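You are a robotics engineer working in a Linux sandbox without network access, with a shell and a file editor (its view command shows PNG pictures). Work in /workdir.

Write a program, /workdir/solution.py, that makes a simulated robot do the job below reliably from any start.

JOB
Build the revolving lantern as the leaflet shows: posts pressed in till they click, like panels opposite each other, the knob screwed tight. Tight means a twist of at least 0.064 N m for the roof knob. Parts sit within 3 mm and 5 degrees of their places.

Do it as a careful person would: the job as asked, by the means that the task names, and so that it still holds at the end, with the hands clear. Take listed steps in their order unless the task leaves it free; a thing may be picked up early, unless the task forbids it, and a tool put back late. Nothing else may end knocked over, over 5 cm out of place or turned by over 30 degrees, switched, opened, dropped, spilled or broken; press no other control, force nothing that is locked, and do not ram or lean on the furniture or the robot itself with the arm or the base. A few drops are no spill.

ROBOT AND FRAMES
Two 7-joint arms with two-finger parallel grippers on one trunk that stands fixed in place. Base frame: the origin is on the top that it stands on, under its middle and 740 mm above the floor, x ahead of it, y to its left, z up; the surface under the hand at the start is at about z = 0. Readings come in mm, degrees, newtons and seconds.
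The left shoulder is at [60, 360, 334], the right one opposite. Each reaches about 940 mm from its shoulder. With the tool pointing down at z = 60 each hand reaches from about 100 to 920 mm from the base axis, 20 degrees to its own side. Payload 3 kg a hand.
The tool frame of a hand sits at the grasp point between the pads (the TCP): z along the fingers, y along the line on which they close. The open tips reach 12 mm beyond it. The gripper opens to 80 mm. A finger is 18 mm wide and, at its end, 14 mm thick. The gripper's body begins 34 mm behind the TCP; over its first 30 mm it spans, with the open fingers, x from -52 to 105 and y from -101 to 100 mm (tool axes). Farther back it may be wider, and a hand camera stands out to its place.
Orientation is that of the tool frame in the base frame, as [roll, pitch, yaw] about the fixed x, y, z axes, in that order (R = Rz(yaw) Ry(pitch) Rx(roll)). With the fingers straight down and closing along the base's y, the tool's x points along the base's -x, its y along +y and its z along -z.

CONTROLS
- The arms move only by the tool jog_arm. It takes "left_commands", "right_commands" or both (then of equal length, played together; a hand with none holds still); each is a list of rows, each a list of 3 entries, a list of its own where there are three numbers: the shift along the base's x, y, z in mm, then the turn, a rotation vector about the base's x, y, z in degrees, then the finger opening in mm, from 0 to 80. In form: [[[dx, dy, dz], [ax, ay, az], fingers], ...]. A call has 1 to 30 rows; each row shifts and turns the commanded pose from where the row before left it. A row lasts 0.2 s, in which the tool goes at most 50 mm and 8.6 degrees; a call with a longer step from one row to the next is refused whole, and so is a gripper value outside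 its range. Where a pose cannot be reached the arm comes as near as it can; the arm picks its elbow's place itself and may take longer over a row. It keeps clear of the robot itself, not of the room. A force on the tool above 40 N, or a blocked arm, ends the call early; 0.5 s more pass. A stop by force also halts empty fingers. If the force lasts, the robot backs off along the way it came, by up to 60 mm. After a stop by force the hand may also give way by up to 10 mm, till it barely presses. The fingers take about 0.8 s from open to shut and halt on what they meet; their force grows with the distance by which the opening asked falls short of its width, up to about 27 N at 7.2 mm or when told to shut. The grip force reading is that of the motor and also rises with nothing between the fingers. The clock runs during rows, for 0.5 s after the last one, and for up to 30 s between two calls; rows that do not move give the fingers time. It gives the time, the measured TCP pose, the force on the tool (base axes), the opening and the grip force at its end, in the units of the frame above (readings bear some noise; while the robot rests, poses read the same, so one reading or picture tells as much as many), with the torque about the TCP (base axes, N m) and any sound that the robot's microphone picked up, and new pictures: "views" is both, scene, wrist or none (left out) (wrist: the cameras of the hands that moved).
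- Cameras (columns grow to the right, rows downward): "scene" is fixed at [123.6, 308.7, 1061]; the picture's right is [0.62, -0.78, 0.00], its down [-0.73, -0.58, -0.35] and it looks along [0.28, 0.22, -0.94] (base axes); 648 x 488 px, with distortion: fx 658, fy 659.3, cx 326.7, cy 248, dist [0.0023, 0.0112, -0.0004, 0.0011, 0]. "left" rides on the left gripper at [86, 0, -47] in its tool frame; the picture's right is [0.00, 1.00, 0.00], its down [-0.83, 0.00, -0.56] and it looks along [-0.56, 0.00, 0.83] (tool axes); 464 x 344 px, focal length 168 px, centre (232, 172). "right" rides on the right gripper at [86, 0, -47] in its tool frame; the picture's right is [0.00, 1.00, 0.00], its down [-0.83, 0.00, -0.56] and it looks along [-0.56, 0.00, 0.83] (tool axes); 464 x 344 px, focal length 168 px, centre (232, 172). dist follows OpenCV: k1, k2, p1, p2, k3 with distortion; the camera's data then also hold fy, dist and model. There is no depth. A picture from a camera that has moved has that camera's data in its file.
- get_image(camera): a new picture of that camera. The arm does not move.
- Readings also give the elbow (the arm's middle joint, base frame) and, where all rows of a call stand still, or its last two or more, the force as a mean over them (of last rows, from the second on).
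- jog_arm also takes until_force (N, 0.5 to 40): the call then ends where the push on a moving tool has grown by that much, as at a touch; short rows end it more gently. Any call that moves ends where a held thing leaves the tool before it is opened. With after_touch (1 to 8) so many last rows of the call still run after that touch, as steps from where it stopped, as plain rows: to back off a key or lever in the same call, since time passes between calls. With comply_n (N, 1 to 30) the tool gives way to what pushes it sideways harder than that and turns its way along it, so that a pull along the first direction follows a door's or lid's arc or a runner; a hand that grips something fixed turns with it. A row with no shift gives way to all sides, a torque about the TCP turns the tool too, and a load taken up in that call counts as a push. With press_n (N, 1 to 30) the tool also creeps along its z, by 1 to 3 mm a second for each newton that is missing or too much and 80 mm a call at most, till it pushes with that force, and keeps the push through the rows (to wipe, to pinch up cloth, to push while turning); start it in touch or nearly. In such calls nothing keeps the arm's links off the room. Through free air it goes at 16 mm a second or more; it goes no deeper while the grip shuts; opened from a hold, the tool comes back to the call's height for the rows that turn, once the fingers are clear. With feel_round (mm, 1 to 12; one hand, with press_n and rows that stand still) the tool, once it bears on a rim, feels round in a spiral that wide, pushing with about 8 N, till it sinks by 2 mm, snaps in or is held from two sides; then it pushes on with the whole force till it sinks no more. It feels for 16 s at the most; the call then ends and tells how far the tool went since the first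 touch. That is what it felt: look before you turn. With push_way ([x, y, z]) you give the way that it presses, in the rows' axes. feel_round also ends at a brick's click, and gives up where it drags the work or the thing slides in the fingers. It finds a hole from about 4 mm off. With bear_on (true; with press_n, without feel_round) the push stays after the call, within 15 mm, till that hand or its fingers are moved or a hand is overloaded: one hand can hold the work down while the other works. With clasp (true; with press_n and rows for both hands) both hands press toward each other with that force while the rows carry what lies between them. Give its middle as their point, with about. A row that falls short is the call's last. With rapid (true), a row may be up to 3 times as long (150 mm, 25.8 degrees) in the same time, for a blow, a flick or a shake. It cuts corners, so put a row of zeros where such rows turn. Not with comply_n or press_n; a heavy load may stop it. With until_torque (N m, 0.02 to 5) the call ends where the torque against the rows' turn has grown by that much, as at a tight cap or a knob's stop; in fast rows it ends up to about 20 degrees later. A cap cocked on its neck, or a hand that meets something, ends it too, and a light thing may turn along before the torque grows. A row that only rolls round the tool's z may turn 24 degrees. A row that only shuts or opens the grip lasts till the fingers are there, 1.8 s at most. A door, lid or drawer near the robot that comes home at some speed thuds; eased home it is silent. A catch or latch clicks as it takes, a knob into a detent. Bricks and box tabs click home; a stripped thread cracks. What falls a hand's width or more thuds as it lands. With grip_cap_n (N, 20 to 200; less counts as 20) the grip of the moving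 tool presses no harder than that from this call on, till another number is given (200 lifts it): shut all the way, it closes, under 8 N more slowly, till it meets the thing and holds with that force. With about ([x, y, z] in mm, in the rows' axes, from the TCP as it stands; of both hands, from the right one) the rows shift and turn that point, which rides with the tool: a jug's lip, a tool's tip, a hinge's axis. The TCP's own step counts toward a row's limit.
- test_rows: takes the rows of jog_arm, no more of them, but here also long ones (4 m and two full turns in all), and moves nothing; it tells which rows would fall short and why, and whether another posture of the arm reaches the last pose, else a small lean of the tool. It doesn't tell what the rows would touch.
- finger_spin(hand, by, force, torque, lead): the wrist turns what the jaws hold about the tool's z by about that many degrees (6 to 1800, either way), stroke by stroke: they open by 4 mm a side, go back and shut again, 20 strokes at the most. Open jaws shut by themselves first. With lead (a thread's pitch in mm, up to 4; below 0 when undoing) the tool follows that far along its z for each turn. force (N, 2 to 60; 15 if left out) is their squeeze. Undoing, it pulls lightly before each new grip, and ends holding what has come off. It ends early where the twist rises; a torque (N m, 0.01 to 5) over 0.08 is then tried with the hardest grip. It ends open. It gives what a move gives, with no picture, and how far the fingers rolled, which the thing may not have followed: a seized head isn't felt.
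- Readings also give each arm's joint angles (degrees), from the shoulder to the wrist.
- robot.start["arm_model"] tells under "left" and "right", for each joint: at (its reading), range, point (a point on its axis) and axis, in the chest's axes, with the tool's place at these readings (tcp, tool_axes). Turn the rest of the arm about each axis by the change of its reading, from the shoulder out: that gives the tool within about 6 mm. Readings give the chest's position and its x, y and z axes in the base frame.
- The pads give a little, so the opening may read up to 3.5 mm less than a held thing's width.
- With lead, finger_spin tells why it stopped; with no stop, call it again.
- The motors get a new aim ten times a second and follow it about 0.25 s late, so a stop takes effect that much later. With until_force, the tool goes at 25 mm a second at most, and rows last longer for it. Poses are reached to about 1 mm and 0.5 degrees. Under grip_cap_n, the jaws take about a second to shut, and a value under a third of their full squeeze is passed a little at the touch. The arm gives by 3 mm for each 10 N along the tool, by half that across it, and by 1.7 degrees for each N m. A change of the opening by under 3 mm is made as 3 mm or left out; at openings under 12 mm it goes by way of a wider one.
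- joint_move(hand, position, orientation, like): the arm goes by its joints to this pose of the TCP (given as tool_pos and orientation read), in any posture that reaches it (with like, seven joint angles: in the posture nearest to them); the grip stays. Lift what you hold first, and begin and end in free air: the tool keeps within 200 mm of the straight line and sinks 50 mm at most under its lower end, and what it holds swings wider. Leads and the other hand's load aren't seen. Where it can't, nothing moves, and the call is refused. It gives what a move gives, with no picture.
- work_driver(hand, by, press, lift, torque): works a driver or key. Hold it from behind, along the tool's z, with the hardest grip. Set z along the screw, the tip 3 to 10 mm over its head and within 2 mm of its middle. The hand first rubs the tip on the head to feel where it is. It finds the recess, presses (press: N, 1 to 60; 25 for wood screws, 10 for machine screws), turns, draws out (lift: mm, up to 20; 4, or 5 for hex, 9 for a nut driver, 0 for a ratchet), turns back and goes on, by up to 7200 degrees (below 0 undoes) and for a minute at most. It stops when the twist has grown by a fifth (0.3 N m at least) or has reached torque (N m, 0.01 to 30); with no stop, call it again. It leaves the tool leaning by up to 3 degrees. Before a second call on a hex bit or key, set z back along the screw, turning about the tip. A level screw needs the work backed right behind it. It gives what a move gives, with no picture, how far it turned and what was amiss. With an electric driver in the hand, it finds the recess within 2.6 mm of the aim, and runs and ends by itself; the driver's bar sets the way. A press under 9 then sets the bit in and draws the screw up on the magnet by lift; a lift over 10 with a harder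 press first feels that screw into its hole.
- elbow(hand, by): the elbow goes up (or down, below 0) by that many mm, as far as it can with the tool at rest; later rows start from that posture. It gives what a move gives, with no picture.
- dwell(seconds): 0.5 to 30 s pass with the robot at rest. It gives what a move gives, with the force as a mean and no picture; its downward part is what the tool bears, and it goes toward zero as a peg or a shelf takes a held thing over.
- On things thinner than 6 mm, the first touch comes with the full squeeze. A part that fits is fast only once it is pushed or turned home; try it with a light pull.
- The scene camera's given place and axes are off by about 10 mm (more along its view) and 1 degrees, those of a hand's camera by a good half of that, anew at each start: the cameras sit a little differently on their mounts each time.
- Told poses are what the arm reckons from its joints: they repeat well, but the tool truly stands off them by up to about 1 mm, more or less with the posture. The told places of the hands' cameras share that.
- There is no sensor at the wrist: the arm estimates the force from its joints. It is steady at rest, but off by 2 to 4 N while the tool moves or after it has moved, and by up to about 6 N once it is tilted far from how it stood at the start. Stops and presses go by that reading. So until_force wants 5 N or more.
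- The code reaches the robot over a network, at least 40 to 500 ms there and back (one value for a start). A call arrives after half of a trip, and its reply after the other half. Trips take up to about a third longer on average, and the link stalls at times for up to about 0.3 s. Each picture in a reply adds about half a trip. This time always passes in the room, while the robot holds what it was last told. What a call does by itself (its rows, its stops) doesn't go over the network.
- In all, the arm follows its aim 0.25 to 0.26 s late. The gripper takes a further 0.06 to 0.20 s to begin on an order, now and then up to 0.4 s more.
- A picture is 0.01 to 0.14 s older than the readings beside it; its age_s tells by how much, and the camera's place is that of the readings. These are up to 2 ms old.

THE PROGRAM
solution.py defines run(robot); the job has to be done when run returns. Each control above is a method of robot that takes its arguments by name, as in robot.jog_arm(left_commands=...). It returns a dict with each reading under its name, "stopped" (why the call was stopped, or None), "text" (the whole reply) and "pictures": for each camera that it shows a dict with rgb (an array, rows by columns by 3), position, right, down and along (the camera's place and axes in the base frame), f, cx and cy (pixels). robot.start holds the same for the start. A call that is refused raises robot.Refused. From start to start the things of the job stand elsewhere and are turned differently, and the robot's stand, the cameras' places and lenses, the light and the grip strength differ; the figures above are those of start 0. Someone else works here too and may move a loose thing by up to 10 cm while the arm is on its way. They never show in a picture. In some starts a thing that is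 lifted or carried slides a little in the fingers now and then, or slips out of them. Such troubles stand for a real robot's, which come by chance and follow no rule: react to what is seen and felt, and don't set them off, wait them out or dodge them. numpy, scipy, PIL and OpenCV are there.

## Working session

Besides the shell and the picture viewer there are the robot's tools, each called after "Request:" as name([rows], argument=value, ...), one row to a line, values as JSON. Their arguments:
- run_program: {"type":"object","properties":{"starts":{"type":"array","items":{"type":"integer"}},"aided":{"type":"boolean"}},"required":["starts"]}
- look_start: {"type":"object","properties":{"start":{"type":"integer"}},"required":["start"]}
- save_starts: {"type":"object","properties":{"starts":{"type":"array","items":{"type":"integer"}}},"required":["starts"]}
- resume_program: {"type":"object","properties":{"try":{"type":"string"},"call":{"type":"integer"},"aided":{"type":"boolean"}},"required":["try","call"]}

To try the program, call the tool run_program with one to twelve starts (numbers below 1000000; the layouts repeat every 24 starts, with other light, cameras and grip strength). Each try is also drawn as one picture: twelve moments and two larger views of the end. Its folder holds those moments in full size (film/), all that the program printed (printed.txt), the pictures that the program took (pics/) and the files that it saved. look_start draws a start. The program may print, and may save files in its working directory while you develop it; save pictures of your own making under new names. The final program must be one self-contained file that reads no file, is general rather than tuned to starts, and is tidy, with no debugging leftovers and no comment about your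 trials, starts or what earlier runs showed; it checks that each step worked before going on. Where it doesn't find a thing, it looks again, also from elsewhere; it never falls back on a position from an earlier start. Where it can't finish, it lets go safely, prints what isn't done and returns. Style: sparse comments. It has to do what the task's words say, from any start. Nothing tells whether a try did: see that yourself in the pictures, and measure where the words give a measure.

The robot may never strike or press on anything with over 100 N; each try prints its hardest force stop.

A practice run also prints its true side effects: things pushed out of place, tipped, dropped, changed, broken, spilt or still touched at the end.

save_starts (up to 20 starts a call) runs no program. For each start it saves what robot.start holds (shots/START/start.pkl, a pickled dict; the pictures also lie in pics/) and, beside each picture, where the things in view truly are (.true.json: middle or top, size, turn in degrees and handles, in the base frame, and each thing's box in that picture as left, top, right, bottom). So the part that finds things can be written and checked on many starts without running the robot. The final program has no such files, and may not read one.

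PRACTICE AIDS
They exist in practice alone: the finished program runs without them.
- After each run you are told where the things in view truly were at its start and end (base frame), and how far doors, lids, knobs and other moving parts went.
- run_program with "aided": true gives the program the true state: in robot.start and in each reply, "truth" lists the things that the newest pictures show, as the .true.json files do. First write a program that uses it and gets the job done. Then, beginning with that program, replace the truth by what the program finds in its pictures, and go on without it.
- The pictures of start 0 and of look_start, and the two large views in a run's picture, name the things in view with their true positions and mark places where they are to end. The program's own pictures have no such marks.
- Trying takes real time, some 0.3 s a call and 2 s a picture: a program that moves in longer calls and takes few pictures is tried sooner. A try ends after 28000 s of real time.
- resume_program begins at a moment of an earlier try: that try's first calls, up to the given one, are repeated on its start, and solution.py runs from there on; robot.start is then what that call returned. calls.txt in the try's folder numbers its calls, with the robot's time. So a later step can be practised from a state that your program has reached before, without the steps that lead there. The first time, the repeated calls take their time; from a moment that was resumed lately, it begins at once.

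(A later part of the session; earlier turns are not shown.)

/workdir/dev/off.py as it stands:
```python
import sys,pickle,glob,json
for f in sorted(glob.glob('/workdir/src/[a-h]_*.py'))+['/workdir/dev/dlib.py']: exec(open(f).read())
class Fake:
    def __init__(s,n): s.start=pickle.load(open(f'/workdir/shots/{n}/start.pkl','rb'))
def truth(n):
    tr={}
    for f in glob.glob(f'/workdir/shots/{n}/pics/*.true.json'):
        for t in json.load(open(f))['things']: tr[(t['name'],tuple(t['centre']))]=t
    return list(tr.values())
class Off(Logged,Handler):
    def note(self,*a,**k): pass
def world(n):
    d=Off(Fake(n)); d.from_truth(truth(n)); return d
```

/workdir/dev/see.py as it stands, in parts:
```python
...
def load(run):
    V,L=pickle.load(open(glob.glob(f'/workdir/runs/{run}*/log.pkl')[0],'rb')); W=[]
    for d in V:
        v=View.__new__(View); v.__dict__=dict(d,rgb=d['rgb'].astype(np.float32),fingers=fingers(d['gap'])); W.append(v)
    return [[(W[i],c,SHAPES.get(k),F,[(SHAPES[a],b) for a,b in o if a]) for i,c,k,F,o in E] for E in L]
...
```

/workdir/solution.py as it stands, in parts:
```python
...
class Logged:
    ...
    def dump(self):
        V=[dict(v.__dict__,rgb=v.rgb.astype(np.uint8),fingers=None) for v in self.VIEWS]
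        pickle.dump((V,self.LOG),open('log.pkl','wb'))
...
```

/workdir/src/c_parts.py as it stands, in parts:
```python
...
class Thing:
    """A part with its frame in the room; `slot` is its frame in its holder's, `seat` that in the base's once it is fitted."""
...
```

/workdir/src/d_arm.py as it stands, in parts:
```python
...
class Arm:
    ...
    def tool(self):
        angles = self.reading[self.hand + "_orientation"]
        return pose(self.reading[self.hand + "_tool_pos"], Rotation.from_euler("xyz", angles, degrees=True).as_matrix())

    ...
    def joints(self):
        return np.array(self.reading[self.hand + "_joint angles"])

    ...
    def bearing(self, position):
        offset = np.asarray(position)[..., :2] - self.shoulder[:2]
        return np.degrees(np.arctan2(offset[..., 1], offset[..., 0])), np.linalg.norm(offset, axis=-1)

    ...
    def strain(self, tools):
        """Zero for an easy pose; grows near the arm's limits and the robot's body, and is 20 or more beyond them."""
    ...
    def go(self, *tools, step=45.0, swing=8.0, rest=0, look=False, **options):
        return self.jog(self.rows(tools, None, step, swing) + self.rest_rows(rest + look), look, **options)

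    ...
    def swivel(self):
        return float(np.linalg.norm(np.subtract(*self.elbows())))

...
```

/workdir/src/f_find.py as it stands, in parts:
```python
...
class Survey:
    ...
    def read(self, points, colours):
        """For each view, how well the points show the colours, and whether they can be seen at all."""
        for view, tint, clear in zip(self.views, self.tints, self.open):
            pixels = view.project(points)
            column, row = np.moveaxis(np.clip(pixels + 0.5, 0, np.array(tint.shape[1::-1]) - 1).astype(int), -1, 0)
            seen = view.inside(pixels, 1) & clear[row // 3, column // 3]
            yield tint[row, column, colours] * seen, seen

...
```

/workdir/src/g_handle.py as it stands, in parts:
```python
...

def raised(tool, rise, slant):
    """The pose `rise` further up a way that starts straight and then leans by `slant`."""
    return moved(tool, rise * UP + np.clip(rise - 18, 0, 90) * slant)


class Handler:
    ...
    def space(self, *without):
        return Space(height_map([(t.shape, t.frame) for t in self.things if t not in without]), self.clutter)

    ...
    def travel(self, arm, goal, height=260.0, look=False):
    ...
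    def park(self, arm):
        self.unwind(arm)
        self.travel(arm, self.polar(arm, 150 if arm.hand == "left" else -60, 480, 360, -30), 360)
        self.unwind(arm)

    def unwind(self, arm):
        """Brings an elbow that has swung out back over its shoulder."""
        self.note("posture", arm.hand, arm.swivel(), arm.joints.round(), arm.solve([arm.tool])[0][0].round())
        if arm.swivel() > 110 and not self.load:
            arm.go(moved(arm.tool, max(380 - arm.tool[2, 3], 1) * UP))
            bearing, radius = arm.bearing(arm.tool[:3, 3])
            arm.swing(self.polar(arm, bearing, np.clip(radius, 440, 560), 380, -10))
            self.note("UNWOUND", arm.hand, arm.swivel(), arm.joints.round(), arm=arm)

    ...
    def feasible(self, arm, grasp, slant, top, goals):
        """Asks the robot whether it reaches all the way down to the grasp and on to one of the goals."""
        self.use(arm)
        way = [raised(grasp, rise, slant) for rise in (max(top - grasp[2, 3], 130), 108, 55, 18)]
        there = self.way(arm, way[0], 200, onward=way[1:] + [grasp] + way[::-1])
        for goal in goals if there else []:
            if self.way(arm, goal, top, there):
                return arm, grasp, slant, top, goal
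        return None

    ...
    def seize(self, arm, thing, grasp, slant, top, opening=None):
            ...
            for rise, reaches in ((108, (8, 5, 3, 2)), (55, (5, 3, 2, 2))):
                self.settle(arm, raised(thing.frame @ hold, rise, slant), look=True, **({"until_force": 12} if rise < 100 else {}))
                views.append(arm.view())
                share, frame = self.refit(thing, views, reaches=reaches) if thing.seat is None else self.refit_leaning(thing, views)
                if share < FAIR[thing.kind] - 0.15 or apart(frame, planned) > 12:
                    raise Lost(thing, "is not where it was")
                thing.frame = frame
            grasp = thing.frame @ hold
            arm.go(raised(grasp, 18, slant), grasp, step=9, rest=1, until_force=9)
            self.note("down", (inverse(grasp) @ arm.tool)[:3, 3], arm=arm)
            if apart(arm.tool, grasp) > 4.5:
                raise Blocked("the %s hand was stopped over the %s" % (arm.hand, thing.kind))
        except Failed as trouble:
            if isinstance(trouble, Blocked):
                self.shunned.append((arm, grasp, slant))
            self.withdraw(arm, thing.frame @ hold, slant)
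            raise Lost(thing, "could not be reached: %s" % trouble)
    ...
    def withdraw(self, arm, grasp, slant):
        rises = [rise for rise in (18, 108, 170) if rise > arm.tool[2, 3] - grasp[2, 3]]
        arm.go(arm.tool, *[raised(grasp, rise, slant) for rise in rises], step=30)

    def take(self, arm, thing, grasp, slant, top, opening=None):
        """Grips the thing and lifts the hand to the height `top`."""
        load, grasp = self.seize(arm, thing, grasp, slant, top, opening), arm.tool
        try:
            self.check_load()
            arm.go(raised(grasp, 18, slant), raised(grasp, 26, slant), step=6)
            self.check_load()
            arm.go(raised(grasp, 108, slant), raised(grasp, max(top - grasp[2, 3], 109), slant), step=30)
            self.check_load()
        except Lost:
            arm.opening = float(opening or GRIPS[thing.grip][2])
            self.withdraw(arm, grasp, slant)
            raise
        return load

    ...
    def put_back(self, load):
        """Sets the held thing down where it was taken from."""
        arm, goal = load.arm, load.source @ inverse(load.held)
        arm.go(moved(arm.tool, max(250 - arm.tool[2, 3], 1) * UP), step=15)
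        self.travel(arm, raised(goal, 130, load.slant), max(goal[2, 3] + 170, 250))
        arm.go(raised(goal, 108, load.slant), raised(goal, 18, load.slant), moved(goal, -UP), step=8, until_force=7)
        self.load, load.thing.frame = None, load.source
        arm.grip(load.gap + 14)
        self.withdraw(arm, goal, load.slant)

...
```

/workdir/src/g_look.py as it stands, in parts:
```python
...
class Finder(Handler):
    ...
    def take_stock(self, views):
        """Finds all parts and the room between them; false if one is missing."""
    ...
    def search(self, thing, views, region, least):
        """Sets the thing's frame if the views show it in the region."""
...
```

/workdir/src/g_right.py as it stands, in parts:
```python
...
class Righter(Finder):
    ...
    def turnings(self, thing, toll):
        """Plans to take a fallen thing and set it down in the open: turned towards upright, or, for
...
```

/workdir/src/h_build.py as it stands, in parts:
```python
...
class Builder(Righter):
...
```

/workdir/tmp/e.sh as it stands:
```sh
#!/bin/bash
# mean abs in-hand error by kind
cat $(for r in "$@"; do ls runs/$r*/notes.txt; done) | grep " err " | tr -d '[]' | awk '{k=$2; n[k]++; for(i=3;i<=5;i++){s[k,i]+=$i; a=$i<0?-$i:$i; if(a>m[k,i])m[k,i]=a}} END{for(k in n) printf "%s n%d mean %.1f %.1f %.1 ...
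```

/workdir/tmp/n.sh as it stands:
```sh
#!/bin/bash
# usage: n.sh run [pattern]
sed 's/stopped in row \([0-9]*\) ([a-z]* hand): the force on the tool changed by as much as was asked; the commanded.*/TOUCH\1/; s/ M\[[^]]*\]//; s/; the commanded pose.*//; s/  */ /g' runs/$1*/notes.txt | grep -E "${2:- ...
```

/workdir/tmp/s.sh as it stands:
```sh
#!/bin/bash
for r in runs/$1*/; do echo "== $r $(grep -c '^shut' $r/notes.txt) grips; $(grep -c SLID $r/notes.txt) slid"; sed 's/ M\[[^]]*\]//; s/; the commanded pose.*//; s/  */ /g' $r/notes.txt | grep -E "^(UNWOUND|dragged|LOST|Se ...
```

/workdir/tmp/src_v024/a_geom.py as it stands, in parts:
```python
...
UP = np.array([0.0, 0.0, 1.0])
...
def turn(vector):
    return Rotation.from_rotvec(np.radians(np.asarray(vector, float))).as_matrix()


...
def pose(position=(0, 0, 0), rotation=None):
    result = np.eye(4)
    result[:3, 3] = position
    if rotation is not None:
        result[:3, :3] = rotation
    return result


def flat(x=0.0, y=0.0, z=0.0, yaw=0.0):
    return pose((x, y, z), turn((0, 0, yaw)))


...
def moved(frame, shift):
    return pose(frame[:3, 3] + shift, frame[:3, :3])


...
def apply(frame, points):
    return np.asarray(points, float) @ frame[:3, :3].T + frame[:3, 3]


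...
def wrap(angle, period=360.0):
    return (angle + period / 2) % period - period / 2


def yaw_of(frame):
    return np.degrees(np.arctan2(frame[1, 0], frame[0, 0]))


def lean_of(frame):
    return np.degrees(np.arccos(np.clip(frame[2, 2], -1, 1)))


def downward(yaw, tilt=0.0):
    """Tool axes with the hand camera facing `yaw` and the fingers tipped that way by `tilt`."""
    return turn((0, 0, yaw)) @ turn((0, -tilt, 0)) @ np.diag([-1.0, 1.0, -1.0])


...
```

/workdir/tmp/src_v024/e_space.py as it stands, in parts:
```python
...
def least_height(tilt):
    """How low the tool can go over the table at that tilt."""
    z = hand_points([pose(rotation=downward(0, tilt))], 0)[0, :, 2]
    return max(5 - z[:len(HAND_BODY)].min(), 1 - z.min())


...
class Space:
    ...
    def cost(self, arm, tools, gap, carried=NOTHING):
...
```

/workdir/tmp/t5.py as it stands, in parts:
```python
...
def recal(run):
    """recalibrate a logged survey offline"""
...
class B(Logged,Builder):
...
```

Request:
run_program(starts=[29,31,34,35], aided=true)

```text
start 29: the program ran to its end; ended at 1353 s after 738 calls; force stops 0; side effects: none; picture: runs/026_start29/film.png
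truly, at the start (base frame, mm): lantern base middle [214.0, -11.0, 11.0], turned -74.0 degrees; red lantern panel middle [398.0, 473.0, 59.0], turned -87.0 degrees; yellow lantern panel middle [478.0, 477.0, 59.0], turned -87.0 degrees; red lantern panel middle [438.0, 475.0, 59.0], turned -87.0 degrees; yellow lantern panel middle [518.0, 479.0, 59.0], turned -87.0 degrees; round lamp middle [165.0, 451.0, 12.0], turned -175.0 degrees; brass spindle middle [285.0, 380.0, 56.0], turned -97.0 degrees; picture drum middle [331.0, 245.0, 29.0], turned -149.0 degrees; top frame middle [190.0, 222.0, 6.0], turned -162.0 degrees; lantern roof middle [460.0, 233.0, 36.0], turned 2.0 degrees; grooved post middle [463.0, 357.0, 75.0], turned -97.0 degrees; grooved post middle [419.0, 363.0, 75.0], turned -97.0 degrees; grooved post middle [374.0, 369.0, 75.0], turned -97.0 degrees; grooved post middle [329.0, 375.0, 75.0], turned -97.0 degrees; roof knob middle [241.0, 484.0, 13.0], turned 167.0 degrees; panel holder middle [456.0, 476.0, 11.0], turned -87.0 degrees
truly, at the end (base frame, mm): lantern base middle [215.0, -10.0, 11.0], turned -75.0 degrees; red lantern panel middle [201.0, 42.0, 76.0], turned -165.0 degrees; yellow lantern panel middle [267.0, 4.0, 76.0], turned -75.0 degrees; yellow lantern panel middle [162.0, -24.0, 76.0], turned -75.0 degrees; top frame middle [215.0, -10.0, 138.0], turned -166.0 degrees; lantern roof middle [216.0, -11.0, 172.0], turned 14.0 degrees; grooved post middle [149.0, 29.0, 78.0], turned -75.0 degrees; grooved post middle [281.0, -49.0, 78.0], turned 104.0 degrees; grooved post middle [176.0, -76.0, 78.0], turned 105.0 degrees; grooved post middle [253.0, 56.0, 78.0], turned -75.0 degrees; roof knob middle [216.0, -11.0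, 215.0], turned 0.0 degrees; steel gear middle [340.0, -705.0, 9.0], turned -81.0 degrees; steel gear middle [245.0, -705.0, 9.0], turned -90.0 degrees; bridge plate middle [305.0, -610.0, 6.0], turned 0.0 degrees; end cap middle [465.0, -570.0, 8.0], turned -90.0 degrees

start 31: the program ran to its end; ended at 1557 s after 1359 calls; force stops 0; side effects: none; picture: runs/026_start31/film.png
truly, at the start (base frame, mm): lantern base middle [182.0, 47.0, 11.0], turned -151.0 degrees; red lantern panel middle [346.0, 468.0, 59.0], turned -73.0 degrees; yellow lantern panel middle [422.0, 492.0, 59.0], turned -73.0 degrees; red lantern panel middle [384.0, 480.0, 59.0], turned -73.0 degrees; yellow lantern panel middle [461.0, 503.0, 59.0], turned -73.0 degrees; round lamp middle [523.0, 404.0, 12.0], turned 99.0 degrees; brass spindle middle [240.0, 360.0, 56.0], turned -90.0 degrees; picture drum middle [380.0, -59.0, 29.0], turned -116.0 degrees; top frame middle [256.0, 245.0, 6.0], turned -93.0 degrees; lantern roof middle [423.0, 164.0, 36.0], turned 79.0 degrees; grooved post middle [420.0, 360.0, 75.0], turned -90.0 degrees; grooved post middle [375.0, 360.0, 75.0], turned -90.0 degrees; grooved post middle [330.0, 360.0, 75.0], turned -90.0 degrees; grooved post middle [285.0, 360.0, 75.0], turned -90.0 degrees; roof knob middle [161.0, 427.0, 13.0], turned 155.0 degrees; lantern leaflet middle [631.0, 136.0, 133.0], turned -93.0 degrees
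truly, at the end (base frame, mm): lantern base middle [227.0, -23.0, 11.0], turned -151.0 degrees; red lantern panel middle [200.0, 24.0, 76.0], turned -151.0 degrees; top frame middle [226.0, -23.0, 138.0], turned -61.0 degrees; lantern roof middle [226.0, -22.0, 172.0], turned -151.0 degrees; grooved post middle [153.0, -2.0, 78.0], turned 119.0 degrees; grooved post middle [248.0, 50.0, 78.0], turned -61.0 degrees; roof knob middle [161.0, 427.0, 13.0], turned 155.0 degrees; steel gear middle [340.0, -705.0, 9.0], turned -81.0 degrees; steel gear middle [245.0, -705.0, 9.0], turned -90.0 degrees; bridge plate middle [305.0, -610.0, 6.0], turned 0.0 degrees; end cap middle [465.0, -570.0, 8.0], turned -90.0 degrees

start 34: the program ran to its end; ended at 1509 s after 632 calls; force stops 0; side effects: none; picture: runs/026_start34/film.png
truly, at the start (base frame, mm): lantern base middle [245.0, -61.0, 11.0], turned -159.0 degrees; red lantern panel middle [443.0, 326.0, 59.0], turned -60.0 degrees; yellow lantern panel middle [512.0, 367.0, 59.0], turned -60.0 degrees; red lantern panel middle [478.0, 346.0, 59.0], turned -60.0 degrees; yellow lantern panel middle [547.0, 387.0, 59.0], turned -60.0 degrees; round lamp middle [246.0, 377.0, 12.0], turned -139.0 degrees; brass spindle middle [188.0, 271.0, 56.0], turned -91.0 degrees; picture drum middle [412.0, -72.0, 29.0], turned 36.0 degrees; top frame middle [275.0, 120.0, 6.0], turned -90.0 degrees; lantern roof middle [444.0, 120.0, 36.0], turned 15.0 degrees; grooved post middle [368.0, 268.0, 75.0], turned -91.0 degrees; grooved post middle [323.0, 269.0, 75.0], turned -91.0 degrees; grooved post middle [278.0, 270.0, 75.0], turned -91.0 degrees; grooved post middle [233.0, 270.0, 75.0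], turned -91.0 degrees; roof knob middle [107.0, 141.0, 13.0], turned -144.0 degrees; lantern leaflet middle [654.0, 42.0, 133.0], turned -89.0 degrees
truly, at the end (base frame, mm): lantern base middle [245.0, -61.0, 11.0], turned -159.0 degrees; red lantern panel middle [227.0, -10.0, 76.0], turned -160.0 degrees; top frame middle [245.0, -61.0, 138.0], turned -160.0 degrees; lantern roof middle [246.0, -61.0, 172.0], turned -160.0 degrees; grooved post middle [176.0, -30.0, 78.0], turned 110.0 degrees; grooved post middle [277.0, 8.0, 78.0], turned -159.0 degrees; roof knob middle [246.0, -61.0, 215.0], turned -95.0 degrees; steel gear middle [340.0, -805.0, 9.0], turned -81.0 degrees; steel gear middle [245.0, -805.0, 9.0], turned -90.0 degrees; bridge plate middle [305.0, -710.0, 6.0], turned 0.0 degrees; mill bed middle [301.0, -535.0, 84.0], turned -90.0 degrees; end cap middle [465.0, -670.0, 8.0], turned -90.0 degrees; mill crank middle [480.0, -533.0, 31.0], turned -90.0 degrees

start 35: the program ran to its end; ended at 1125 s after 513 calls; force stops 0; side effects: none; picture: runs/026_start35/film.png
truly, at the start (base frame, mm): lantern base middle [219.0, -39.0, 11.0], turned 179.0 degrees; red lantern panel middle [470.0, 326.0, 59.0], turned -88.0 degrees; yellow lantern panel middle [550.0, 329.0, 59.0], turned -88.0 degrees; red lantern panel middle [510.0, 327.0, 59.0], turned -88.0 degrees; yellow lantern panel middle [590.0, 330.0, 59.0], turned -88.0 degrees; round lamp middle [493.0, 425.0, 12.0], turned -30.0 degrees; brass spindle middle [233.0, 282.0, 56.0], turned -97.0 degrees; picture drum middle [394.0, -115.0, 29.0], turned -150.0 degrees; top frame middle [213.0, 127.0, 6.0], turned -92.0 degrees; lantern roof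 middle [446.0, 50.0, 36.0], turned 73.0 degrees; grooved post middle [412.0, 260.0, 75.0], turned -97.0 degrees; grooved post middle [367.0, 266.0, 75.0], turned -97.0 degrees; grooved post middle [322.0, 271.0, 75.0], turned -97.0 degrees; grooved post middle [278.0, 276.0, 75.0], turned -97.0 degrees; roof knob middle [233.0, 424.0, 13.0], turned 133.0 degrees; lantern leaflet middle [656.0, 53.0, 133.0], turned -90.0 degrees
truly, at the end (base frame, mm): lantern base middle [220.0, -40.0, 11.0], turned 179.0 degrees; red lantern panel middle [222.0, 13.0, 76.0], turned 179.0 degrees; yellow lantern panel middle [274.0, -42.0, 76.0], turned -91.0 degrees; yellow lantern panel middle [165.0, -40.0, 76.0], turned -91.0 degrees; top frame middle [220.0, -41.0, 138.0], turned -92.0 degrees; lantern roof middle [220.0, -41.0, 172.0], turned -1.0 degrees; grooved post middle [165.0, -93.0, 78.0], turned 89.0 degrees; grooved post middle [273.0, -96.0, 78.0], turned 178.0 degrees; grooved post middle [167.0, 15.0, 78.0], turned -91.0 degrees; grooved post middle [275.0, 12.0, 78.0], turned -92.0 degrees; roof knob middle [220.0, -41.0, 215.0], turned -73.0 degrees; steel gear middle [340.0, -805.0, 9.0], turned -81.0 degrees; steel gear middle [245.0, -805.0, 9.0], turned -90.0 degrees; bridge plate middle [305.0, -710.0, 6.0], turned 0.0 degrees; mill bed middle [301.0, -535.0, 84.0], turned -90.0 degrees; end cap middle [465.0, -670.0, 8.0], turned -90.0 degrees
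```

```bash
cd /workdir; tmp/s.sh 026 150; tmp/e.sh 026; grep -h posture runs/026*/notes.txt | awk '{print $2, int($3/20)*20}' | sort | uniq -c | tr '\n' ';'
```

```text
== runs/026_start29/ 16 grips; 2 slid
short r t406 [373.9 369.2 250.1] F[-0.9 -1.8 0.9] gap 36.0/0 right hand out of reach, approached as far as the arm can: row 1 (row 1: the arm would me
Setback: the post could not be reached: the right hand could not get to [374. 369. 222.]
found post [373.81 369.55 74.61] 0.27
short r t467 [ 329.6 -760.5 361.6] F[-0.5 0.4 2.3] gap 79.8/0 right hand out of reach, approached as far as the arm can: row 1 (row 1: joint 1 at its 
Setback: the right hand could not get to [ 300. -776. 360.]
UNWOUND right 0.96 [-55. -7. -2. 118. -0. 79. 0.] r t473 [ 328.4 -760.7 379.7] F[ 0.9 -0.7 1. ] gap 79.8/0 
found post [374.09 369.46 74.5 ] 0.18
JOINT MOVE right hand would fall short: row 2, 3, 4, 5 (row 2: the arm is stretched; short by 147.0 mm and 0.0 degrees; another posture of the arm rea
found knob [241.3 484.85 12.9 ] 91.99
UNWOUND left 1.85 [ 31. -14. 1. 126. 0. 79. -0.] l t1024 [430.4 122.1 379.8] F[-1. 0. -0.2] gap 39.5/0 
found knob [387.56 154.8 12.79] 91.99
found knob [399.91 144.56 18. ] 0.00
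knob 0.87 [ 0.58 -0.31 2.97]
knob 0.93 [ 0.51 -1.72 0.15]
knob 0.86 [ 1.1 -0.19 -0.2 ]
DONE
doubts []
== runs/026_start31/ 15 grips; 2 slid
 OFF grooved post 11
 OFF grooved post 7
Setback: the lamp could not be reached: the lamp is not where it was
found lamp [521.86 501.76 12. ] 0.00
dragged [228. -24.] r t489 [248. 50.3 116.2] F[-2.3 0.7 0.9] gap 18.0/24 
short r t509 [329.8 364.5 239.1] F[ 0. -0.7 1.1] gap 36.0/0 right hand out of reach, approached as far as the arm can: row 1 (row 1: the arm would mee
Setback: the post could not be reached: the right hand could not get to [329. 364. 222.]
JOINT MOVE right hand would fall short: row 9, 10 (row 9: joint 1 at its end (1 is at the shoulder); short by 43.0 mm and 6.0 degrees; another posture
found post [329.91 360.27 74.81] 0.01
found knob [161.22 426.66 12.82] 91.99
Setback: the knob could not be stood up
found knob [161.11 426.9 12.79] 92.00
Setback: the knob could not be stood up
found knob [160.92 426.78 12.77] 92.00
Setback: the knob could not be stood up
found knob [161.01 426.85 12.75] 92.00
Setback: the knob could not be stood up
found knob [161. 426.67 12.77] 92.00
Setback: the knob could not be stood up
found knob [161.06 426.87 12.78] 91.99
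Setback: the knob could not be stood up
found knob [161.14 426.65 12.76] 92.00
Setback: the knob could not be stood up
found knob [161. 426.92 12.75] 92.00
Setback: the knob could not be stood up
<run_path>.Failed: the knob could not be fitted: the knob could not be stood up
doubts []
== runs/026_start34/ 16 grips; 2 slid
Setback: the post could not be reached: the right hand was stopped over the post
found post [232.68 270.98 74.76] 0.13
Setback: the post could not be reached: the right hand was stopped over the post
found post [232.63 271.08 74.83] 0.12
MISS post 12.74
Setback: the frame could not be reached: the frame is not where it was
found frame [212.4 131.24 -0. ] 0.00
found knob [107.04 141.95 12.82] 91.99
found knob [414.87 106.34 12.74] 92.01
found knob [410.82 116.94 18. ] 0.00
knob 0.89 [0.31 1. 3.22]
knob 0.87 [0.33 0.98 1.07]
knob 0.98 [1.41 1.48 1.25]
DONE
doubts []
== runs/026_start35/ 16 grips; 1 slid
found knob [234.44 423. 12.76] 92.00
found knob [418.2 101.51 12.78] 92.01
found knob [424.36 84.45 18. ] 0.00
knob 0.91 [-0.68 -0.66 3.11]
knob 0.93 [-0.65 0.53 0.92]
knob 0.88 [-0.84 0.43 -0.06]
DONE
doubts []
spindle n12 mean 1.0 0.1 -0.1 max 2.1 0.6 0.8
drum n12 mean 0.4 -0.1 0.0 max 1.9 0.6 0.7
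panel n48 mean 0.4 0.0 0.2 max 1.5 1.2 1.1
frame n12 mean 0.3 -0.0 0.2 max 1.1 0.7 0.9
knob n9 mean -0.5 0.1 0.2 max 1.0 0.5 0.7
roof n12 mean -0.5 -0.2 -0.0 max 0.9 0.9 0.5
lamp n12 mean -0.3 -0.2 1.5 max 2.3 0.9 3.3
post n51 mean 0.3 -0.1 -0.1 max 1.4 1.1 1.0
      2 MOVE 0;     36 left 0;      3 left 100;    170 left 20;    116 left 40;     33 left 60;      1 left 80;    134 right 0;      1 right 100;      1 right 140;     71 right 20;     14 right 40;      8 right 60;      2 right 80;
```

View /workdir/runs/026_start35/film.png

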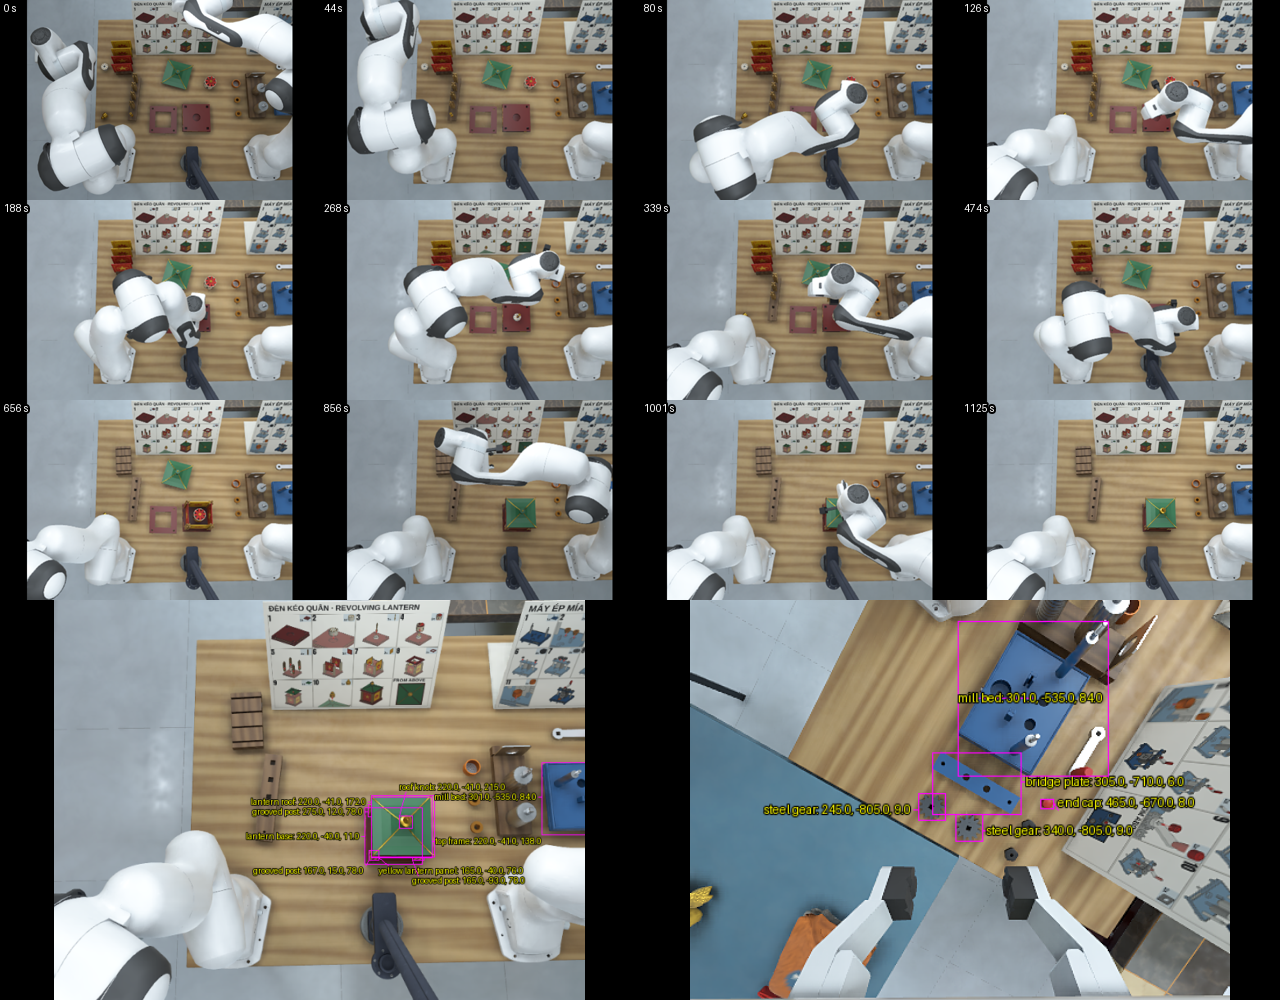

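```bash
cd /workdir; grep -h "^short" runs/026*/notes.txt | sed 's/F\[.*gap//' | cut -c1-260; tmp/n.sh 026_start31 | grep -B14 -m1 "^short" | cut -c1-150; echo; tmp/n.sh 026_start31 | awk '/^found knob/{c++} c==1' | grep -v posture | sed 's/short: row[0-9, ]*//' | cut -c1-140 | head -50
```

```text
short r t406 [373.9 369.2 250.1]  36.0/0 right hand out of reach, approached as far as the arm can: row 1 (row 1: the arm would meet the other arm; short by 28.0 mm and 0.0 degrees)
short r t467 [ 329.6 -760.5  361.6]  79.8/0 right hand out of reach, approached as far as the arm can: row 1 (row 1: joint 1 at its end (1 is at the shoulder); short by 15.0 mm and 4.0 degrees)
short r t509 [329.8 364.5 239.1]  36.0/0 right hand out of reach, approached as far as the arm can: row 1 (row 1: the arm would meet the other arm; short by 17.0 mm and 0.0 degrees)
off [ 0.39 0.26 -1.01] [ 0.35 -0.08 -0.5 ]
in 10.96 r t476 [202.5 120.9 118.2] F[-0.2 -0.3 2.9] gap 18.0/24 TOUCH6
press 10.56 r t479 [202.5 121.2 117.8] F[ 1. -3.2 17. ] gap 18.0/24 
eased 10.86 r t480 [202. 120.4 118.1] F[ 1.1 -0.3 1.9] gap 18.0/24 
press 9.66 r t483 [202.4 120.9 116.9] F[ 0.2 -5.5 22.4] gap 18.0/24 heard: snap
eased 9.36 r t484 [202.4 120.8 116.6] F[ 1. -1.3 1.3] gap 18.0/24 
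dragged [228. -24.] r t489 [248. 50.3 116.2] F[-2.3 0.7 0.9] gap 18.0/24 
 truth lantern base [227.0, -23.0, 11.0] -151.00 0 [0.0, 22.0]
 truth grooved post [248.0, 50.0, 78.0] -61.00 0 [9.0, 146.0]
#49 lantern [-0.3 0.35 -0.07 0.06 0. 0.11] 0.89
#50 refit post [ 0.22 0.28 -0.05 0.26 -0.16 -0.11] 0.88
seat post 0.88 [ 0.33 0.14 -0.05] [ 0.15 -0.27 -0.11]
posture right 39.04 [ -35. 7. 99. 146. -12. 36. -135.] [ 65. -1. 0. 146. -0. 35. -144.]
== right 0.25 tilt 0 yaw 4 [0. 0.] 
short r t509 [329.8 364.5 239.1] F[ 0. -0.7 1.1] gap 36.0/0 right hand out of reach, approached as far as the arm can: row 1 (row 1: the arm would mee

found knob [161.22 426.66 12.82] 91.99
 no left 30.42 tilt 46 yaw -179 [0. 0.] hort: row 8, 9, 10, 11, 12, 13, 14, 15 (row 8: the arm would meet the robot's body; short by 37.0 mm
Setback: the knob could not be stood up
#155 search knob [[0.88, 0.79, 92.0], [0.88, 0.78, 92.0], [0.88, 0.78, 92.0], [0.88, 0.61, 0.0]] [178.41 421.95 13.41]
 truth roof knob [161.0, 427.0, 13.0] 155.00 90 [0.0, 26.0]
```

```bash
cd /workdir; tmp/n.sh 026_start34 | grep -v posture | grep -B6 -m2 "stopped over" | cut -c1-230;  tmp/n.sh 026_start34 | grep -v posture | grep -B12 -A10 "MISS post" | cut -c1-130; tmp/n.sh 026_start34 . 330 | grep -E "^spin|truth roof knob" | tail -12 | sed 's/F\[[^]]*\]//'
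```

```text
#33 leaning drum [ 0.26 0.24 0.36 0.6 0.4 -0. ] 0.86
seat drum 0.86 [-0.44 -0.17 0.36] [-0.33 -0.64 -0. ]
== right 3.16 tilt 0 yaw -2 [-0.04 -0.9 ] 
#34 refit post [ 0.81 -0.77 0.16 -0.05 0.17 -1.07] 0.73
#35 refit post [ 0.25 -0.41 0.41 -0.07 -0.12 0.69] 0.74
down [ -0.32 16.27 -40.8 ] r t398 [232.7 254.2 155.4] F[1.4 0.4 1.4] gap 35.7/0 TOUCH4
Setback: the post could not be reached: the right hand was stopped over the post
--
 truth grooved post [233.0, 270.0, 75.0] -91.00 0 [6.0, 143.0]
found post [232.68 270.98 74.76] 0.13
== right 6.31 tilt 0 yaw 180 [-0.04 -0.9 ] 
#37 refit post [ 1.32 0.96 -0.25 0.29 -0.12 -1.45] 0.80
#38 refit post [-0.69 -0.89 0.26 -0.09 0.14 -0.62] 0.78
down [ -0.15 -14.72 -40.67] r t461 [233.1 255.9 154.9] F[ 0.8 -0.6 3. ] gap 36.5/0 TOUCH4
Setback: the post could not be reached: the right hand was stopped over the post
#62 held post 0.89 1.82 1.82
 err post [-0.1 -0.2 0.5] tilt 1 0.1
#63 lantern [ 0.39 -0.82 0.2 0.01 -0.01 -0.03] 0.84
#64 held post 0.82 1.62 1.66
 err post [-0.9 -0.2 -0.4] tilt 0 0.3
#65 lantern [-0.21 0.08 0.09 0.02 0.01 -0.05] 0.86
off [0.82 0.58 0.12] [ 0.09 -0.31 -0.21]
#66 held post 0.86 1.71 1.71
 err post [ 0.4 -0.3 0.1] tilt 0 0.3
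#67 lantern [ 0.19 -0.01 -0.01 0.01 -0. 0.12] 0.86
off [ 0.54 -0.01 0.54] [ 0.11 -0.33 -0.38]
in 21.74 r t625 [176.6 -29.1 129.9] F[ 0.7 -0.1 1.5] gap 18.1/37 TOUCH4
MISS post 12.74
#68 held post 0.86 1.74 1.75
 err post [-0.2 -0.7 0.1] tilt 1 0.3
#69 lantern [ 0.01 0.18 0.24 0.01 0. -0.12] 0.85
#70 held post 0.85 1.73 1.76
 err post [-0.3 -0.2 0.3] tilt 1 0.4
#71 lantern [ 0.12 0.21 0.22 0.01 0.01 -0.15] 0.90
off [-0.38 -0.24 -0.36] [-0.15 0.33 0.3 ]
#72 held post 0.86 1.76 1.73
 err post [-0.4 -0. 0.2] tilt 1 0.4
#73 lantern [ 0.18 -0.32 -0.04 0.01 0.01 0.16] 0.84
 truth roof knob [107.0, 141.0, 13.0] -144.00 90 [0.0, 26.0]
 truth roof knob [414.0, 106.0, 12.0] 57.00 97 [-5.0, 29.0]
 truth roof knob [411.0, 117.0, 18.0] 65.00 0 [0.0, 36.0]
spin l t1373 [244.3 -59.9 213.6]  gap 38.6/0 fingers rolled: 990.0 | strokes: 7
 truth roof knob [246.0, -61.0, 218.0] -4.00 0 [200.0, 236.0]
spin l t1439 [243.9 -61.7 211.4]  gap 38.6/0 fingers rolled: 900.0 | strokes: 6
 truth roof knob [246.0, -60.0, 216.0] 177.00 0 [198.0, 234.0]
spin l t1476 [244.1 -61.8 210.1]  gap 39.1/0 fingers rolled: 262.0 | strokes: 4 | stopped: the twist at the wrist rose to the torque asked for
spin l t1489 [244.8 -61.8 210.4]  gap 39.5/0 fingers rolled: 2.0 | strokes: 2 | stopped: the twist at the wrist rose to the torque asked for
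 truth roof knob [246.0, -61.0, 215.0] -95.00 0 [197.0, 233.0]
 truth roof knob [246.0, -61.0, 215.0] -95.00 0 [197.0, 233.0]
```

```bash
cd /workdir; grep -h "^posture" runs/026*/notes.txt | tr -d '[]' | awk '{a=$6<0?-$6:$6; print $2, int(a/20)*20}' | sort -k1,1 -k2n | uniq -c | tr '\n' ';'; cat > dev/e15.py <<'E'
def run(robot):
    d=Builder(robot); L,R=d.arms; out=open('notes.txt','w')
    for arm in d.arms: arm.go(moved(arm.tool,max(360-arm.tool[2,3],1)*UP))
    d.park(R); d.active=L
    for rel in (0,30,-30,60,-60,120,-120,150,-150,180):
        d.travel(L,pose(L.shoulder*(1,1,0)+turn((0,0,33))@(380,0,300),downward(33+rel,0)),300); d.unwind(L)
        for tilt in ((-30,-46,-55,-65) if abs(rel)<90 else (15,22,29,36)):
            z=max(13,least_height(tilt)); axes=downward(33+rel,tilt); P=lambda r,z:pose(L.shoulder*(1,1,0)+turn((0,0,33))@(r,0,z),axes)
            radii=list(range(190,89,-10)); way=[P(380,300),P(300,130),P(220,z+30)]+[P(r,z) for r in radii]
            rows=L.rows(way,None,2000,170); t=robot.test_rows(left_commands=rows)['text']
            import re
            m=re.search(r'fall short: row (\d+).*?\((.*)',t); k=int(m.group(1))-(len(rows)-len(radii)) if m else len(radii)+1
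            s=L.strain([P(r,z) for r in radii]); mine=[r for r,c in zip(radii,s) if c<20]
            print(rel,tilt,'z%.0f'%z,'least radius',radii[k-2] if k>1 else None,'mine',min(mine) if mine else None,m.group(2)[:60] if m else '','ANOTHER' if 'another posture of the arm reaches' in t else '',file=out,flush=True)
E
./mk e15
```

```text
    140 left 0;     39 left 20;     29 left 40;     31 left 60;      4 left 100;     27 right 0;    111 right 20;     22 right 40;      1 right 60;      3 right 80;      1 right 120;      6 right 140;ATTR? self TEXT 2044
ATTR? self VIEWS 2046
ATTR? self VIEWS 2041
ATTR? self VIEWS 2041
ATTR? self VIEWS 2042
```

Request:
run_program(starts=[7], aided=true)

```text
start 7: the program ran to its end; ended at 75 s after 77 calls; force stops 0; side effects: none; picture: runs/027_start7/film.png
truly, at the start (base frame, mm): lantern base middle [182.0, 47.0, 11.0], turned -151.0 degrees; red lantern panel middle [346.0, 468.0, 59.0], turned -73.0 degrees; yellow lantern panel middle [422.0, 492.0, 59.0], turned -73.0 degrees; red lantern panel middle [384.0, 480.0, 59.0], turned -73.0 degrees; yellow lantern panel middle [461.0, 503.0, 59.0], turned -73.0 degrees; round lamp middle [523.0, 404.0, 12.0], turned 99.0 degrees; brass spindle middle [240.0, 360.0, 56.0], turned -90.0 degrees; picture drum middle [380.0, -59.0, 29.0], turned -116.0 degrees; top frame middle [256.0, 245.0, 6.0], turned -93.0 degrees; lantern roof middle [423.0, 164.0, 36.0], turned 79.0 degrees; grooved post middle [420.0, 360.0, 75.0], turned -90.0 degrees; grooved post middle [375.0, 360.0, 75.0], turned -90.0 degrees; grooved post middle [330.0, 360.0, 75.0], turned -90.0 degrees; grooved post middle [285.0, 360.0, 75.0], turned -90.0 degrees; roof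 knob middle [161.0, 427.0, 13.0], turned 155.0 degrees; lantern leaflet middle [631.0, 136.0, 133.0], turned -93.0 degrees
truly, at the end (base frame, mm): lantern base middle [182.0, 47.0, 11.0], turned -151.0 degrees; red lantern panel middle [346.0, 468.0, 59.0], turned -73.0 degrees; yellow lantern panel middle [422.0, 492.0, 59.0], turned -73.0 degrees; red lantern panel middle [384.0, 480.0, 59.0], turned -73.0 degrees; yellow lantern panel middle [461.0, 503.0, 59.0], turned -73.0 degrees; round lamp middle [523.0, 404.0, 12.0], turned 99.0 degrees; brass spindle middle [240.0, 360.0, 56.0], turned -90.0 degrees; picture drum middle [380.0, -59.0, 29.0], turned -116.0 degrees; top frame middle [256.0, 245.0, 6.0], turned -93.0 degrees; lantern roof middle [423.0, 164.0, 36.0], turned 79.0 degrees; grooved post middle [420.0, 360.0, 75.0], turned -90.0 degrees; grooved post middle [375.0, 360.0, 75.0], turned -90.0 degrees; grooved post middle [330.0, 360.0, 75.0], turned -90.0 degrees; grooved post middle [285.0, 360.0, 75.0], turned -90.0 degrees; roof knob middle [161.0, 427.0, 13.0], turned 155.0 degrees; panel holder middle [401.0, 485.0, 11.0], turned -73.0 degrees
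```

```bash
cd /workdir; cat runs/027*/notes.txt | sed 's/row [0-9]*: //; s/the arm would meet//' | cut -c1-110
```

```text
0 -30 z16 least radius 160 mine 160  the robot's body; short by 7.0 mm  
0 -46 z16 least radius 130 mine 130  the robot's body; short by 9.0 mm 
0 -55 z26 least radius 110 mine 120  the robot's body; short by 12.0 m 
0 -65 z37 least radius 110 mine 100  the robot's body; short by 7.0 mm 
30 -30 z16 least radius 160 mine 140  the robot's body; short by 5.0 mm  
30 -46 z16 least radius 130 mine 130  the robot's body; short by 10.0 m 
30 -55 z26 least radius 120 mine 110  the robot's body; short by 5.0 mm 
30 -65 z37 least radius 130 mine 100  the robot's body; short by 5.0 mm 
-30 -30 z16 least radius 160 mine 140  the robot's body; short by 5.0 mm  
-30 -46 z16 least radius 130 mine 130  the robot's body; short by 9.0 mm 
-30 -55 z26 least radius 120 mine 110  the robot's body; short by 12.0 m 
-30 -65 z37 least radius 130 mine 100  the robot's body; short by 12.0 m 
60 -30 z16 least radius 160 mine 160 joint 4 at its end (1 is at the shoulder); short by 6 
60 -46 z16 least radius 140 mine 140  the robot's body; short by 12.0 m 
60 -55 z26 least radius 140 mine 130  the robot's body; short by 12.0 m 
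60 -65 z37 least radius 150 mine 110  the robot's body; short by 10.0 mm 
-60 -30 z16 least radius 170 mine 160  the robot's body; short by 6.0 mm  
-60 -46 z16 least radius 160 mine 140  the robot's body; short by 5.0 mm  
-60 -55 z26 least radius 150 mine 130  the robot's body; short by 9.0 mm  
-60 -65 z37 least radius 150 mine 110  the robot's body; short by 12.0 mm 
120 15 z15 least radius 180 mine None  the robot's body; short by 7.0 mm  
120 22 z15 least radius 170 mine 180  the robot's body; short by 11.0 mm 
120 29 z20 least radius 170 mine 160  the robot's body; short by 7.0 mm  
120 36 z35 least radius 160 mine 150  the robot's body; short by 13.0 mm 
-120 15 z15 least radius 170 mine None joint 1, 4 at its end (1 is at the shoulder); short b 
-120 22 z15 least radius 170 mine 180 joint 4 at its end (1 is at the shoulder); short by 9 
-120 29 z20 least radius 160 mine 160  the robot's body; short by 8.0 mm  
-120 36 z35 least radius 160 mine 150  the robot's body; short by 5.0 mm  
150 15 z15 least radius None mine 190 joint 4 at its end (1 is at the shoulder); short by 3 
150 22 z15 least radius 180 mine 160  the robot's body; short by 9.0 mm  
150 29 z20 least radius 170 mine 140  the robot's body; short by 6.0 mm  
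150 36 z35 least radius 160 mine 110 joint 4 at its end (1 is at the shoulder); short by 4 
-150 15 z15 least radius 180 mine None joint 1, 4, 7 at its end (1 is at the shoulder); shor 
-150 22 z15 least radius 160 mine 160 joint 4, 7 at its end (1 is at the shoulder); short b 
-150 29 z20 least radius 140 mine 140 joint 4, 7 at its end (1 is at the shoulder); short  
-150 36 z35 least radius 120 mine 110 joint 4, 7 at its end (1 is at the shoulder); short  
180 15 z15 least radius None mine 180 joint 4, 7 at its end (1 is at the shoulder); short b 
180 22 z15 least radius 180 mine 150 joint 4, 7 at its end (1 is at the shoulder); short b 
180 29 z20 least radius 170 mine 130 joint 4 at its end (1 is at the shoulder); short by 9 
180 36 z35 least radius 130 mine 110 joint 4, 7 at its end (1 is at the shoulder); short  
```

```bash
cd /workdir; python3 - <<'E'
def sub(f,a,b,n=1):
    s=open(f).read(); assert s.count(a)>=1,(f,a); assert n!=1 or s.count(a)==1,(f,a,s.count(a)); open(f,'w').write(s.replace(a,b))
sub('src/g_handle.py','''def raised(tool, rise, slant):
    """The pose `rise` further up a way that starts straight and then leans by `slant`."""
    return moved(tool, rise * UP + np.clip(rise - 18, 0, 90) * slant)
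''','''def knee(tool):
    """How far a hand has to go straight up to be clear of what it has gripped."""
    return 42 if tool[2, 3] > 70 else 18


def raised(tool, rise, slant):
    """The pose `rise` further up a way that starts straight and then leans by `slant`."""
    return moved(tool, rise * UP + np.interp(rise, (knee(tool), 108), (0, 90)) * slant)
''')
sub('src/g_handle.py',"for rise in (max(top - grasp[2, 3], 130), 108, 55, 18)]","for rise in (max(top - grasp[2, 3], 130), 108, 55, knee(grasp))]")
sub('src/g_handle.py',"arm.go(raised(grasp, 18, slant), grasp, step=9","arm.go(raised(grasp, knee(grasp), slant), grasp, step=9")
sub('src/g_handle.py',"for rise in (18, 108, 170) if","for rise in (knee(grasp), 108, 170) if")
sub('src/g_handle.py',"arm.go(raised(grasp, 18, slant), raised(grasp, 26, slant), step=6)","arm.go(raised(grasp, knee(grasp), slant), raised(grasp, knee(grasp) + 8, slant), step=7)")
sub('src/g_handle.py',"raised(goal, 108, load.slant), raised(goal, 18, load.slant)","raised(goal, 108, load.slant), raised(goal, knee(goal), load.slant)")
sub('src/g_handle.py',"if arm.swivel() > 110 and not self.load:","if (arm.swivel() > 85 or abs(arm.joints[2]) > 75) and not self.load:")
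E
cat > tmp/t9.py <<'E'
import sys; A=sys.argv[1:]; sys.argv=sys.argv[:1]
exec(open('/workdir/tmp/t5.py').read())
run=A[0]; n=int(run.split('start')[1]); d=B(Fake(n%24)); T=pickle.load(open(f'/workdir/runs/{run}/truth.pkl','rb'))
f='/workdir/tmp/st_%s.pkl'%run
if not os.path.exists(f):
    d.take_stock(recal(run)); pickle.dump(([(t.kind,t.frame) for t in d.things],d.table,d.clutter),open(f,'wb'))
TH,d.table,d.clutter=pickle.load(open(f,'rb')); d.things=[Thing(k,F) for k,F in TH if k in('base','rack','stand','knob')]; d.base=d.things[0]
k=d.things[-1]; t=[t for t in T if t['name']=='roof knob'][0]; k.frame=flat(*t['centre'][:2],13,t['yaw'])@pose((0,0,0),turn((0,92,0)))@pose((0,0,-18))
print(d.arms[0].bearing(apply(k.frame,(0,0,12))))
P=sorted(d.turnings(k,16),key=lambda p:p[0]); L=d.arms[0]; sp=d.space(k)
for p in P[:14]: print('%.0f'%p[0],p[1].hand,'tilt %.0f'%(180-lean_of(p[2])),'rel %.0f'%wrap(yaw_of(p[2])+180-L.bearing(p[2][:3,3])[0]),'r %.0f z %.0f'%(L.bearing(p[2][:3,3])[1],p[2][2,3]),p[3][:2],
   p[1].strain([raised(p[2],r,p[3]) for r in (0,18,45,75,108,174)]).round(),sp.cost(p[1],[raised(p[2],r,p[3]) for r in (0,18,45,75,108,174)],52).round())
E
sed -i '1s/^/import os\n/' tmp/t9.py; python3 tmp/t9.py 026_start31
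```

```text
(np.float64(31.265929370667553), np.float64(124.4016889491598))
29 left tilt 46 rel -41 r 124 z 16 [0.77 0.47] [4. 5. 3. 2. 0. 0.] [2. 1. 0. 0. 0. 0.]
29 left tilt 46 rel -41 r 124 z 16 [ 0.75 -0.5 ] [4. 5. 4. 3. 1. 1.] [2. 1. 0. 0. 0. 0.]
30 left tilt 36 rel -41 r 124 z 16 [0.77 0.47] [ 9. 10.  7.  6.  3.  2.] [1. 0. 0. 0. 0. 0.]
30 left tilt 36 rel -41 r 124 z 16 [ 0.75 -0.5 ] [ 9. 10.  9.  6.  4.  4.] [1. 0. 0. 0. 0. 0.]
30 left tilt 46 rel 32 r 122 z 16 [0. 0.] [6. 7. 5. 6. 7. 8.] [2. 0. 0. 0. 0. 0.]
31 left tilt 46 rel -41 r 124 z 16 [-0.1   0.89] [4. 5. 6. 6. 6. 7.] [2. 1. 0. 0. 0. 0.]
31 left tilt 46 rel 32 r 122 z 16 [0.75 0.49] [6. 7. 3. 1. 0. 0.] [2. 0. 0. 0. 0. 0.]
31 left tilt 46 rel 32 r 122 z 16 [-0.13  0.89] [6. 7. 4. 2. 1. 1.] [2. 0. 0. 0. 0. 0.]
31 left tilt 46 rel 32 r 122 z 16 [ 0.77 -0.47] [6. 7. 5. 5. 5. 5.] [2. 0. 0. 0. 0. 0.]
32 left tilt 46 rel 47 r 122 z 16 [0.75 0.49] [5. 6. 4. 3. 1. 1.] [2. 0. 0. 0. 0. 0.]
32 left tilt 46 rel 47 r 122 z 16 [-0.13  0.89] [5. 6. 5. 3. 1. 1.] [2. 0. 0. 0. 0. 0.]
35 left tilt 46 rel -28 r 122 z 16 [0. 0.] [7. 8. 5. 6. 7. 7.] [2. 0. 0. 0. 0. 0.]
36 left tilt 46 rel 47 r 122 z 16 [ 0.77 -0.47] [ 5.  6.  8. 10.  7.  8.] [2. 0. 0. 0. 0. 0.]
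36 left tilt 46 rel -28 r 122 z 16 [0.75 0.49] [7. 8. 3. 1. 0. 0.] [2. 0. 0. 0. 0. 0.]
```

```bash
cd /workdir; tmp/n.sh 026_start31 . 300 | awk '/^found knob/{c++} c==1' | grep -v ^posture | sed 's/s*hort: row[0-9, ]*//; s/the arm would meet//; s/another posture.*/AP/; s/degrees//' | cut -c1-120 | head -30
```

```text
found knob [161.22 426.66 12.82] 91.99
 no left 26.58 tilt 46 yaw 166 [0.77 0.47] (row 10:  the robot's body; short by 34.0 mm and 0.0 ; AP
 no left 26.58 tilt 46 yaw 166 [ 0.75 -0.5 ] (row 10:  the robot's body; short by 42.0 mm and 0.0 ; AP
 no left 29.57 tilt 46 yaw -104 [-0.13 0.89] (row 12:  the robot's body; short by 27.0 mm and 0.0 ; AP
 no left 29.57 tilt 46 yaw -104 [0.75 0.49] (row 12:  the robot's body; short by 23.0 mm and 0.0 ; AP
 no left 29.97 tilt 46 yaw -179 [-0.1 0.89] (row 10:  the robot's body; short by 47.0 mm and 0.0 ; AP
 no left 28.01 tilt 36 yaw 166 [ 0.75 -0.5 ] (row 10:  the robot's body; short by 40.0 mm and 0.0 ; AP
 no left 30.98 tilt 46 yaw -104 [ 0.76 -0.48] (row 11:  the robot's body; short by 31.0 mm and 0.0 ; AP
 no left 29.61 tilt 46 yaw 166 [-0.1 0.89] (row 9:  the robot's body; short by 49.0 mm and 0.0 ; AP
 no left 30.19 tilt 36 yaw -104 [-0.13 0.89] (row 12:  the robot's body; short by 31.0 mm and 0.0 ; AP
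 no left 28.01 tilt 36 yaw 166 [0.77 0.47] (row 10:  the robot's body; short by 30.0 mm and 0.0 ; AP
 no left 29.97 tilt 46 yaw -179 [ 0.75 -0.5 ] (row 10:  the robot's body; short by 19.0 mm and 0.0 ; AP
 no left 30.19 tilt 36 yaw -104 [0.75 0.49] (row 12:  the robot's body; short by 27.0 mm and 0.0 ; AP
 no left 30.42 tilt 46 yaw -179 [0. 0.] (row 8:  the robot's body; short by 37.0 mm and 0.0 ; AP
 no left 29.97 tilt 46 yaw -179 [0.77 0.47] (row 10:  the robot's body; short by 12.0 mm and 0.0 ; AP
Setback: the knob could not be stood up
#155 search knob [[0.88, 0.79, 92.0], [0.88, 0.78, 92.0], [0.88, 0.78, 92.0], [0.88, 0.61, 0.0]] [178.41 421.95 13.41]
 truth roof knob [161.0, 427.0, 13.0] 155.00 90 [0.0, 26.0]
```

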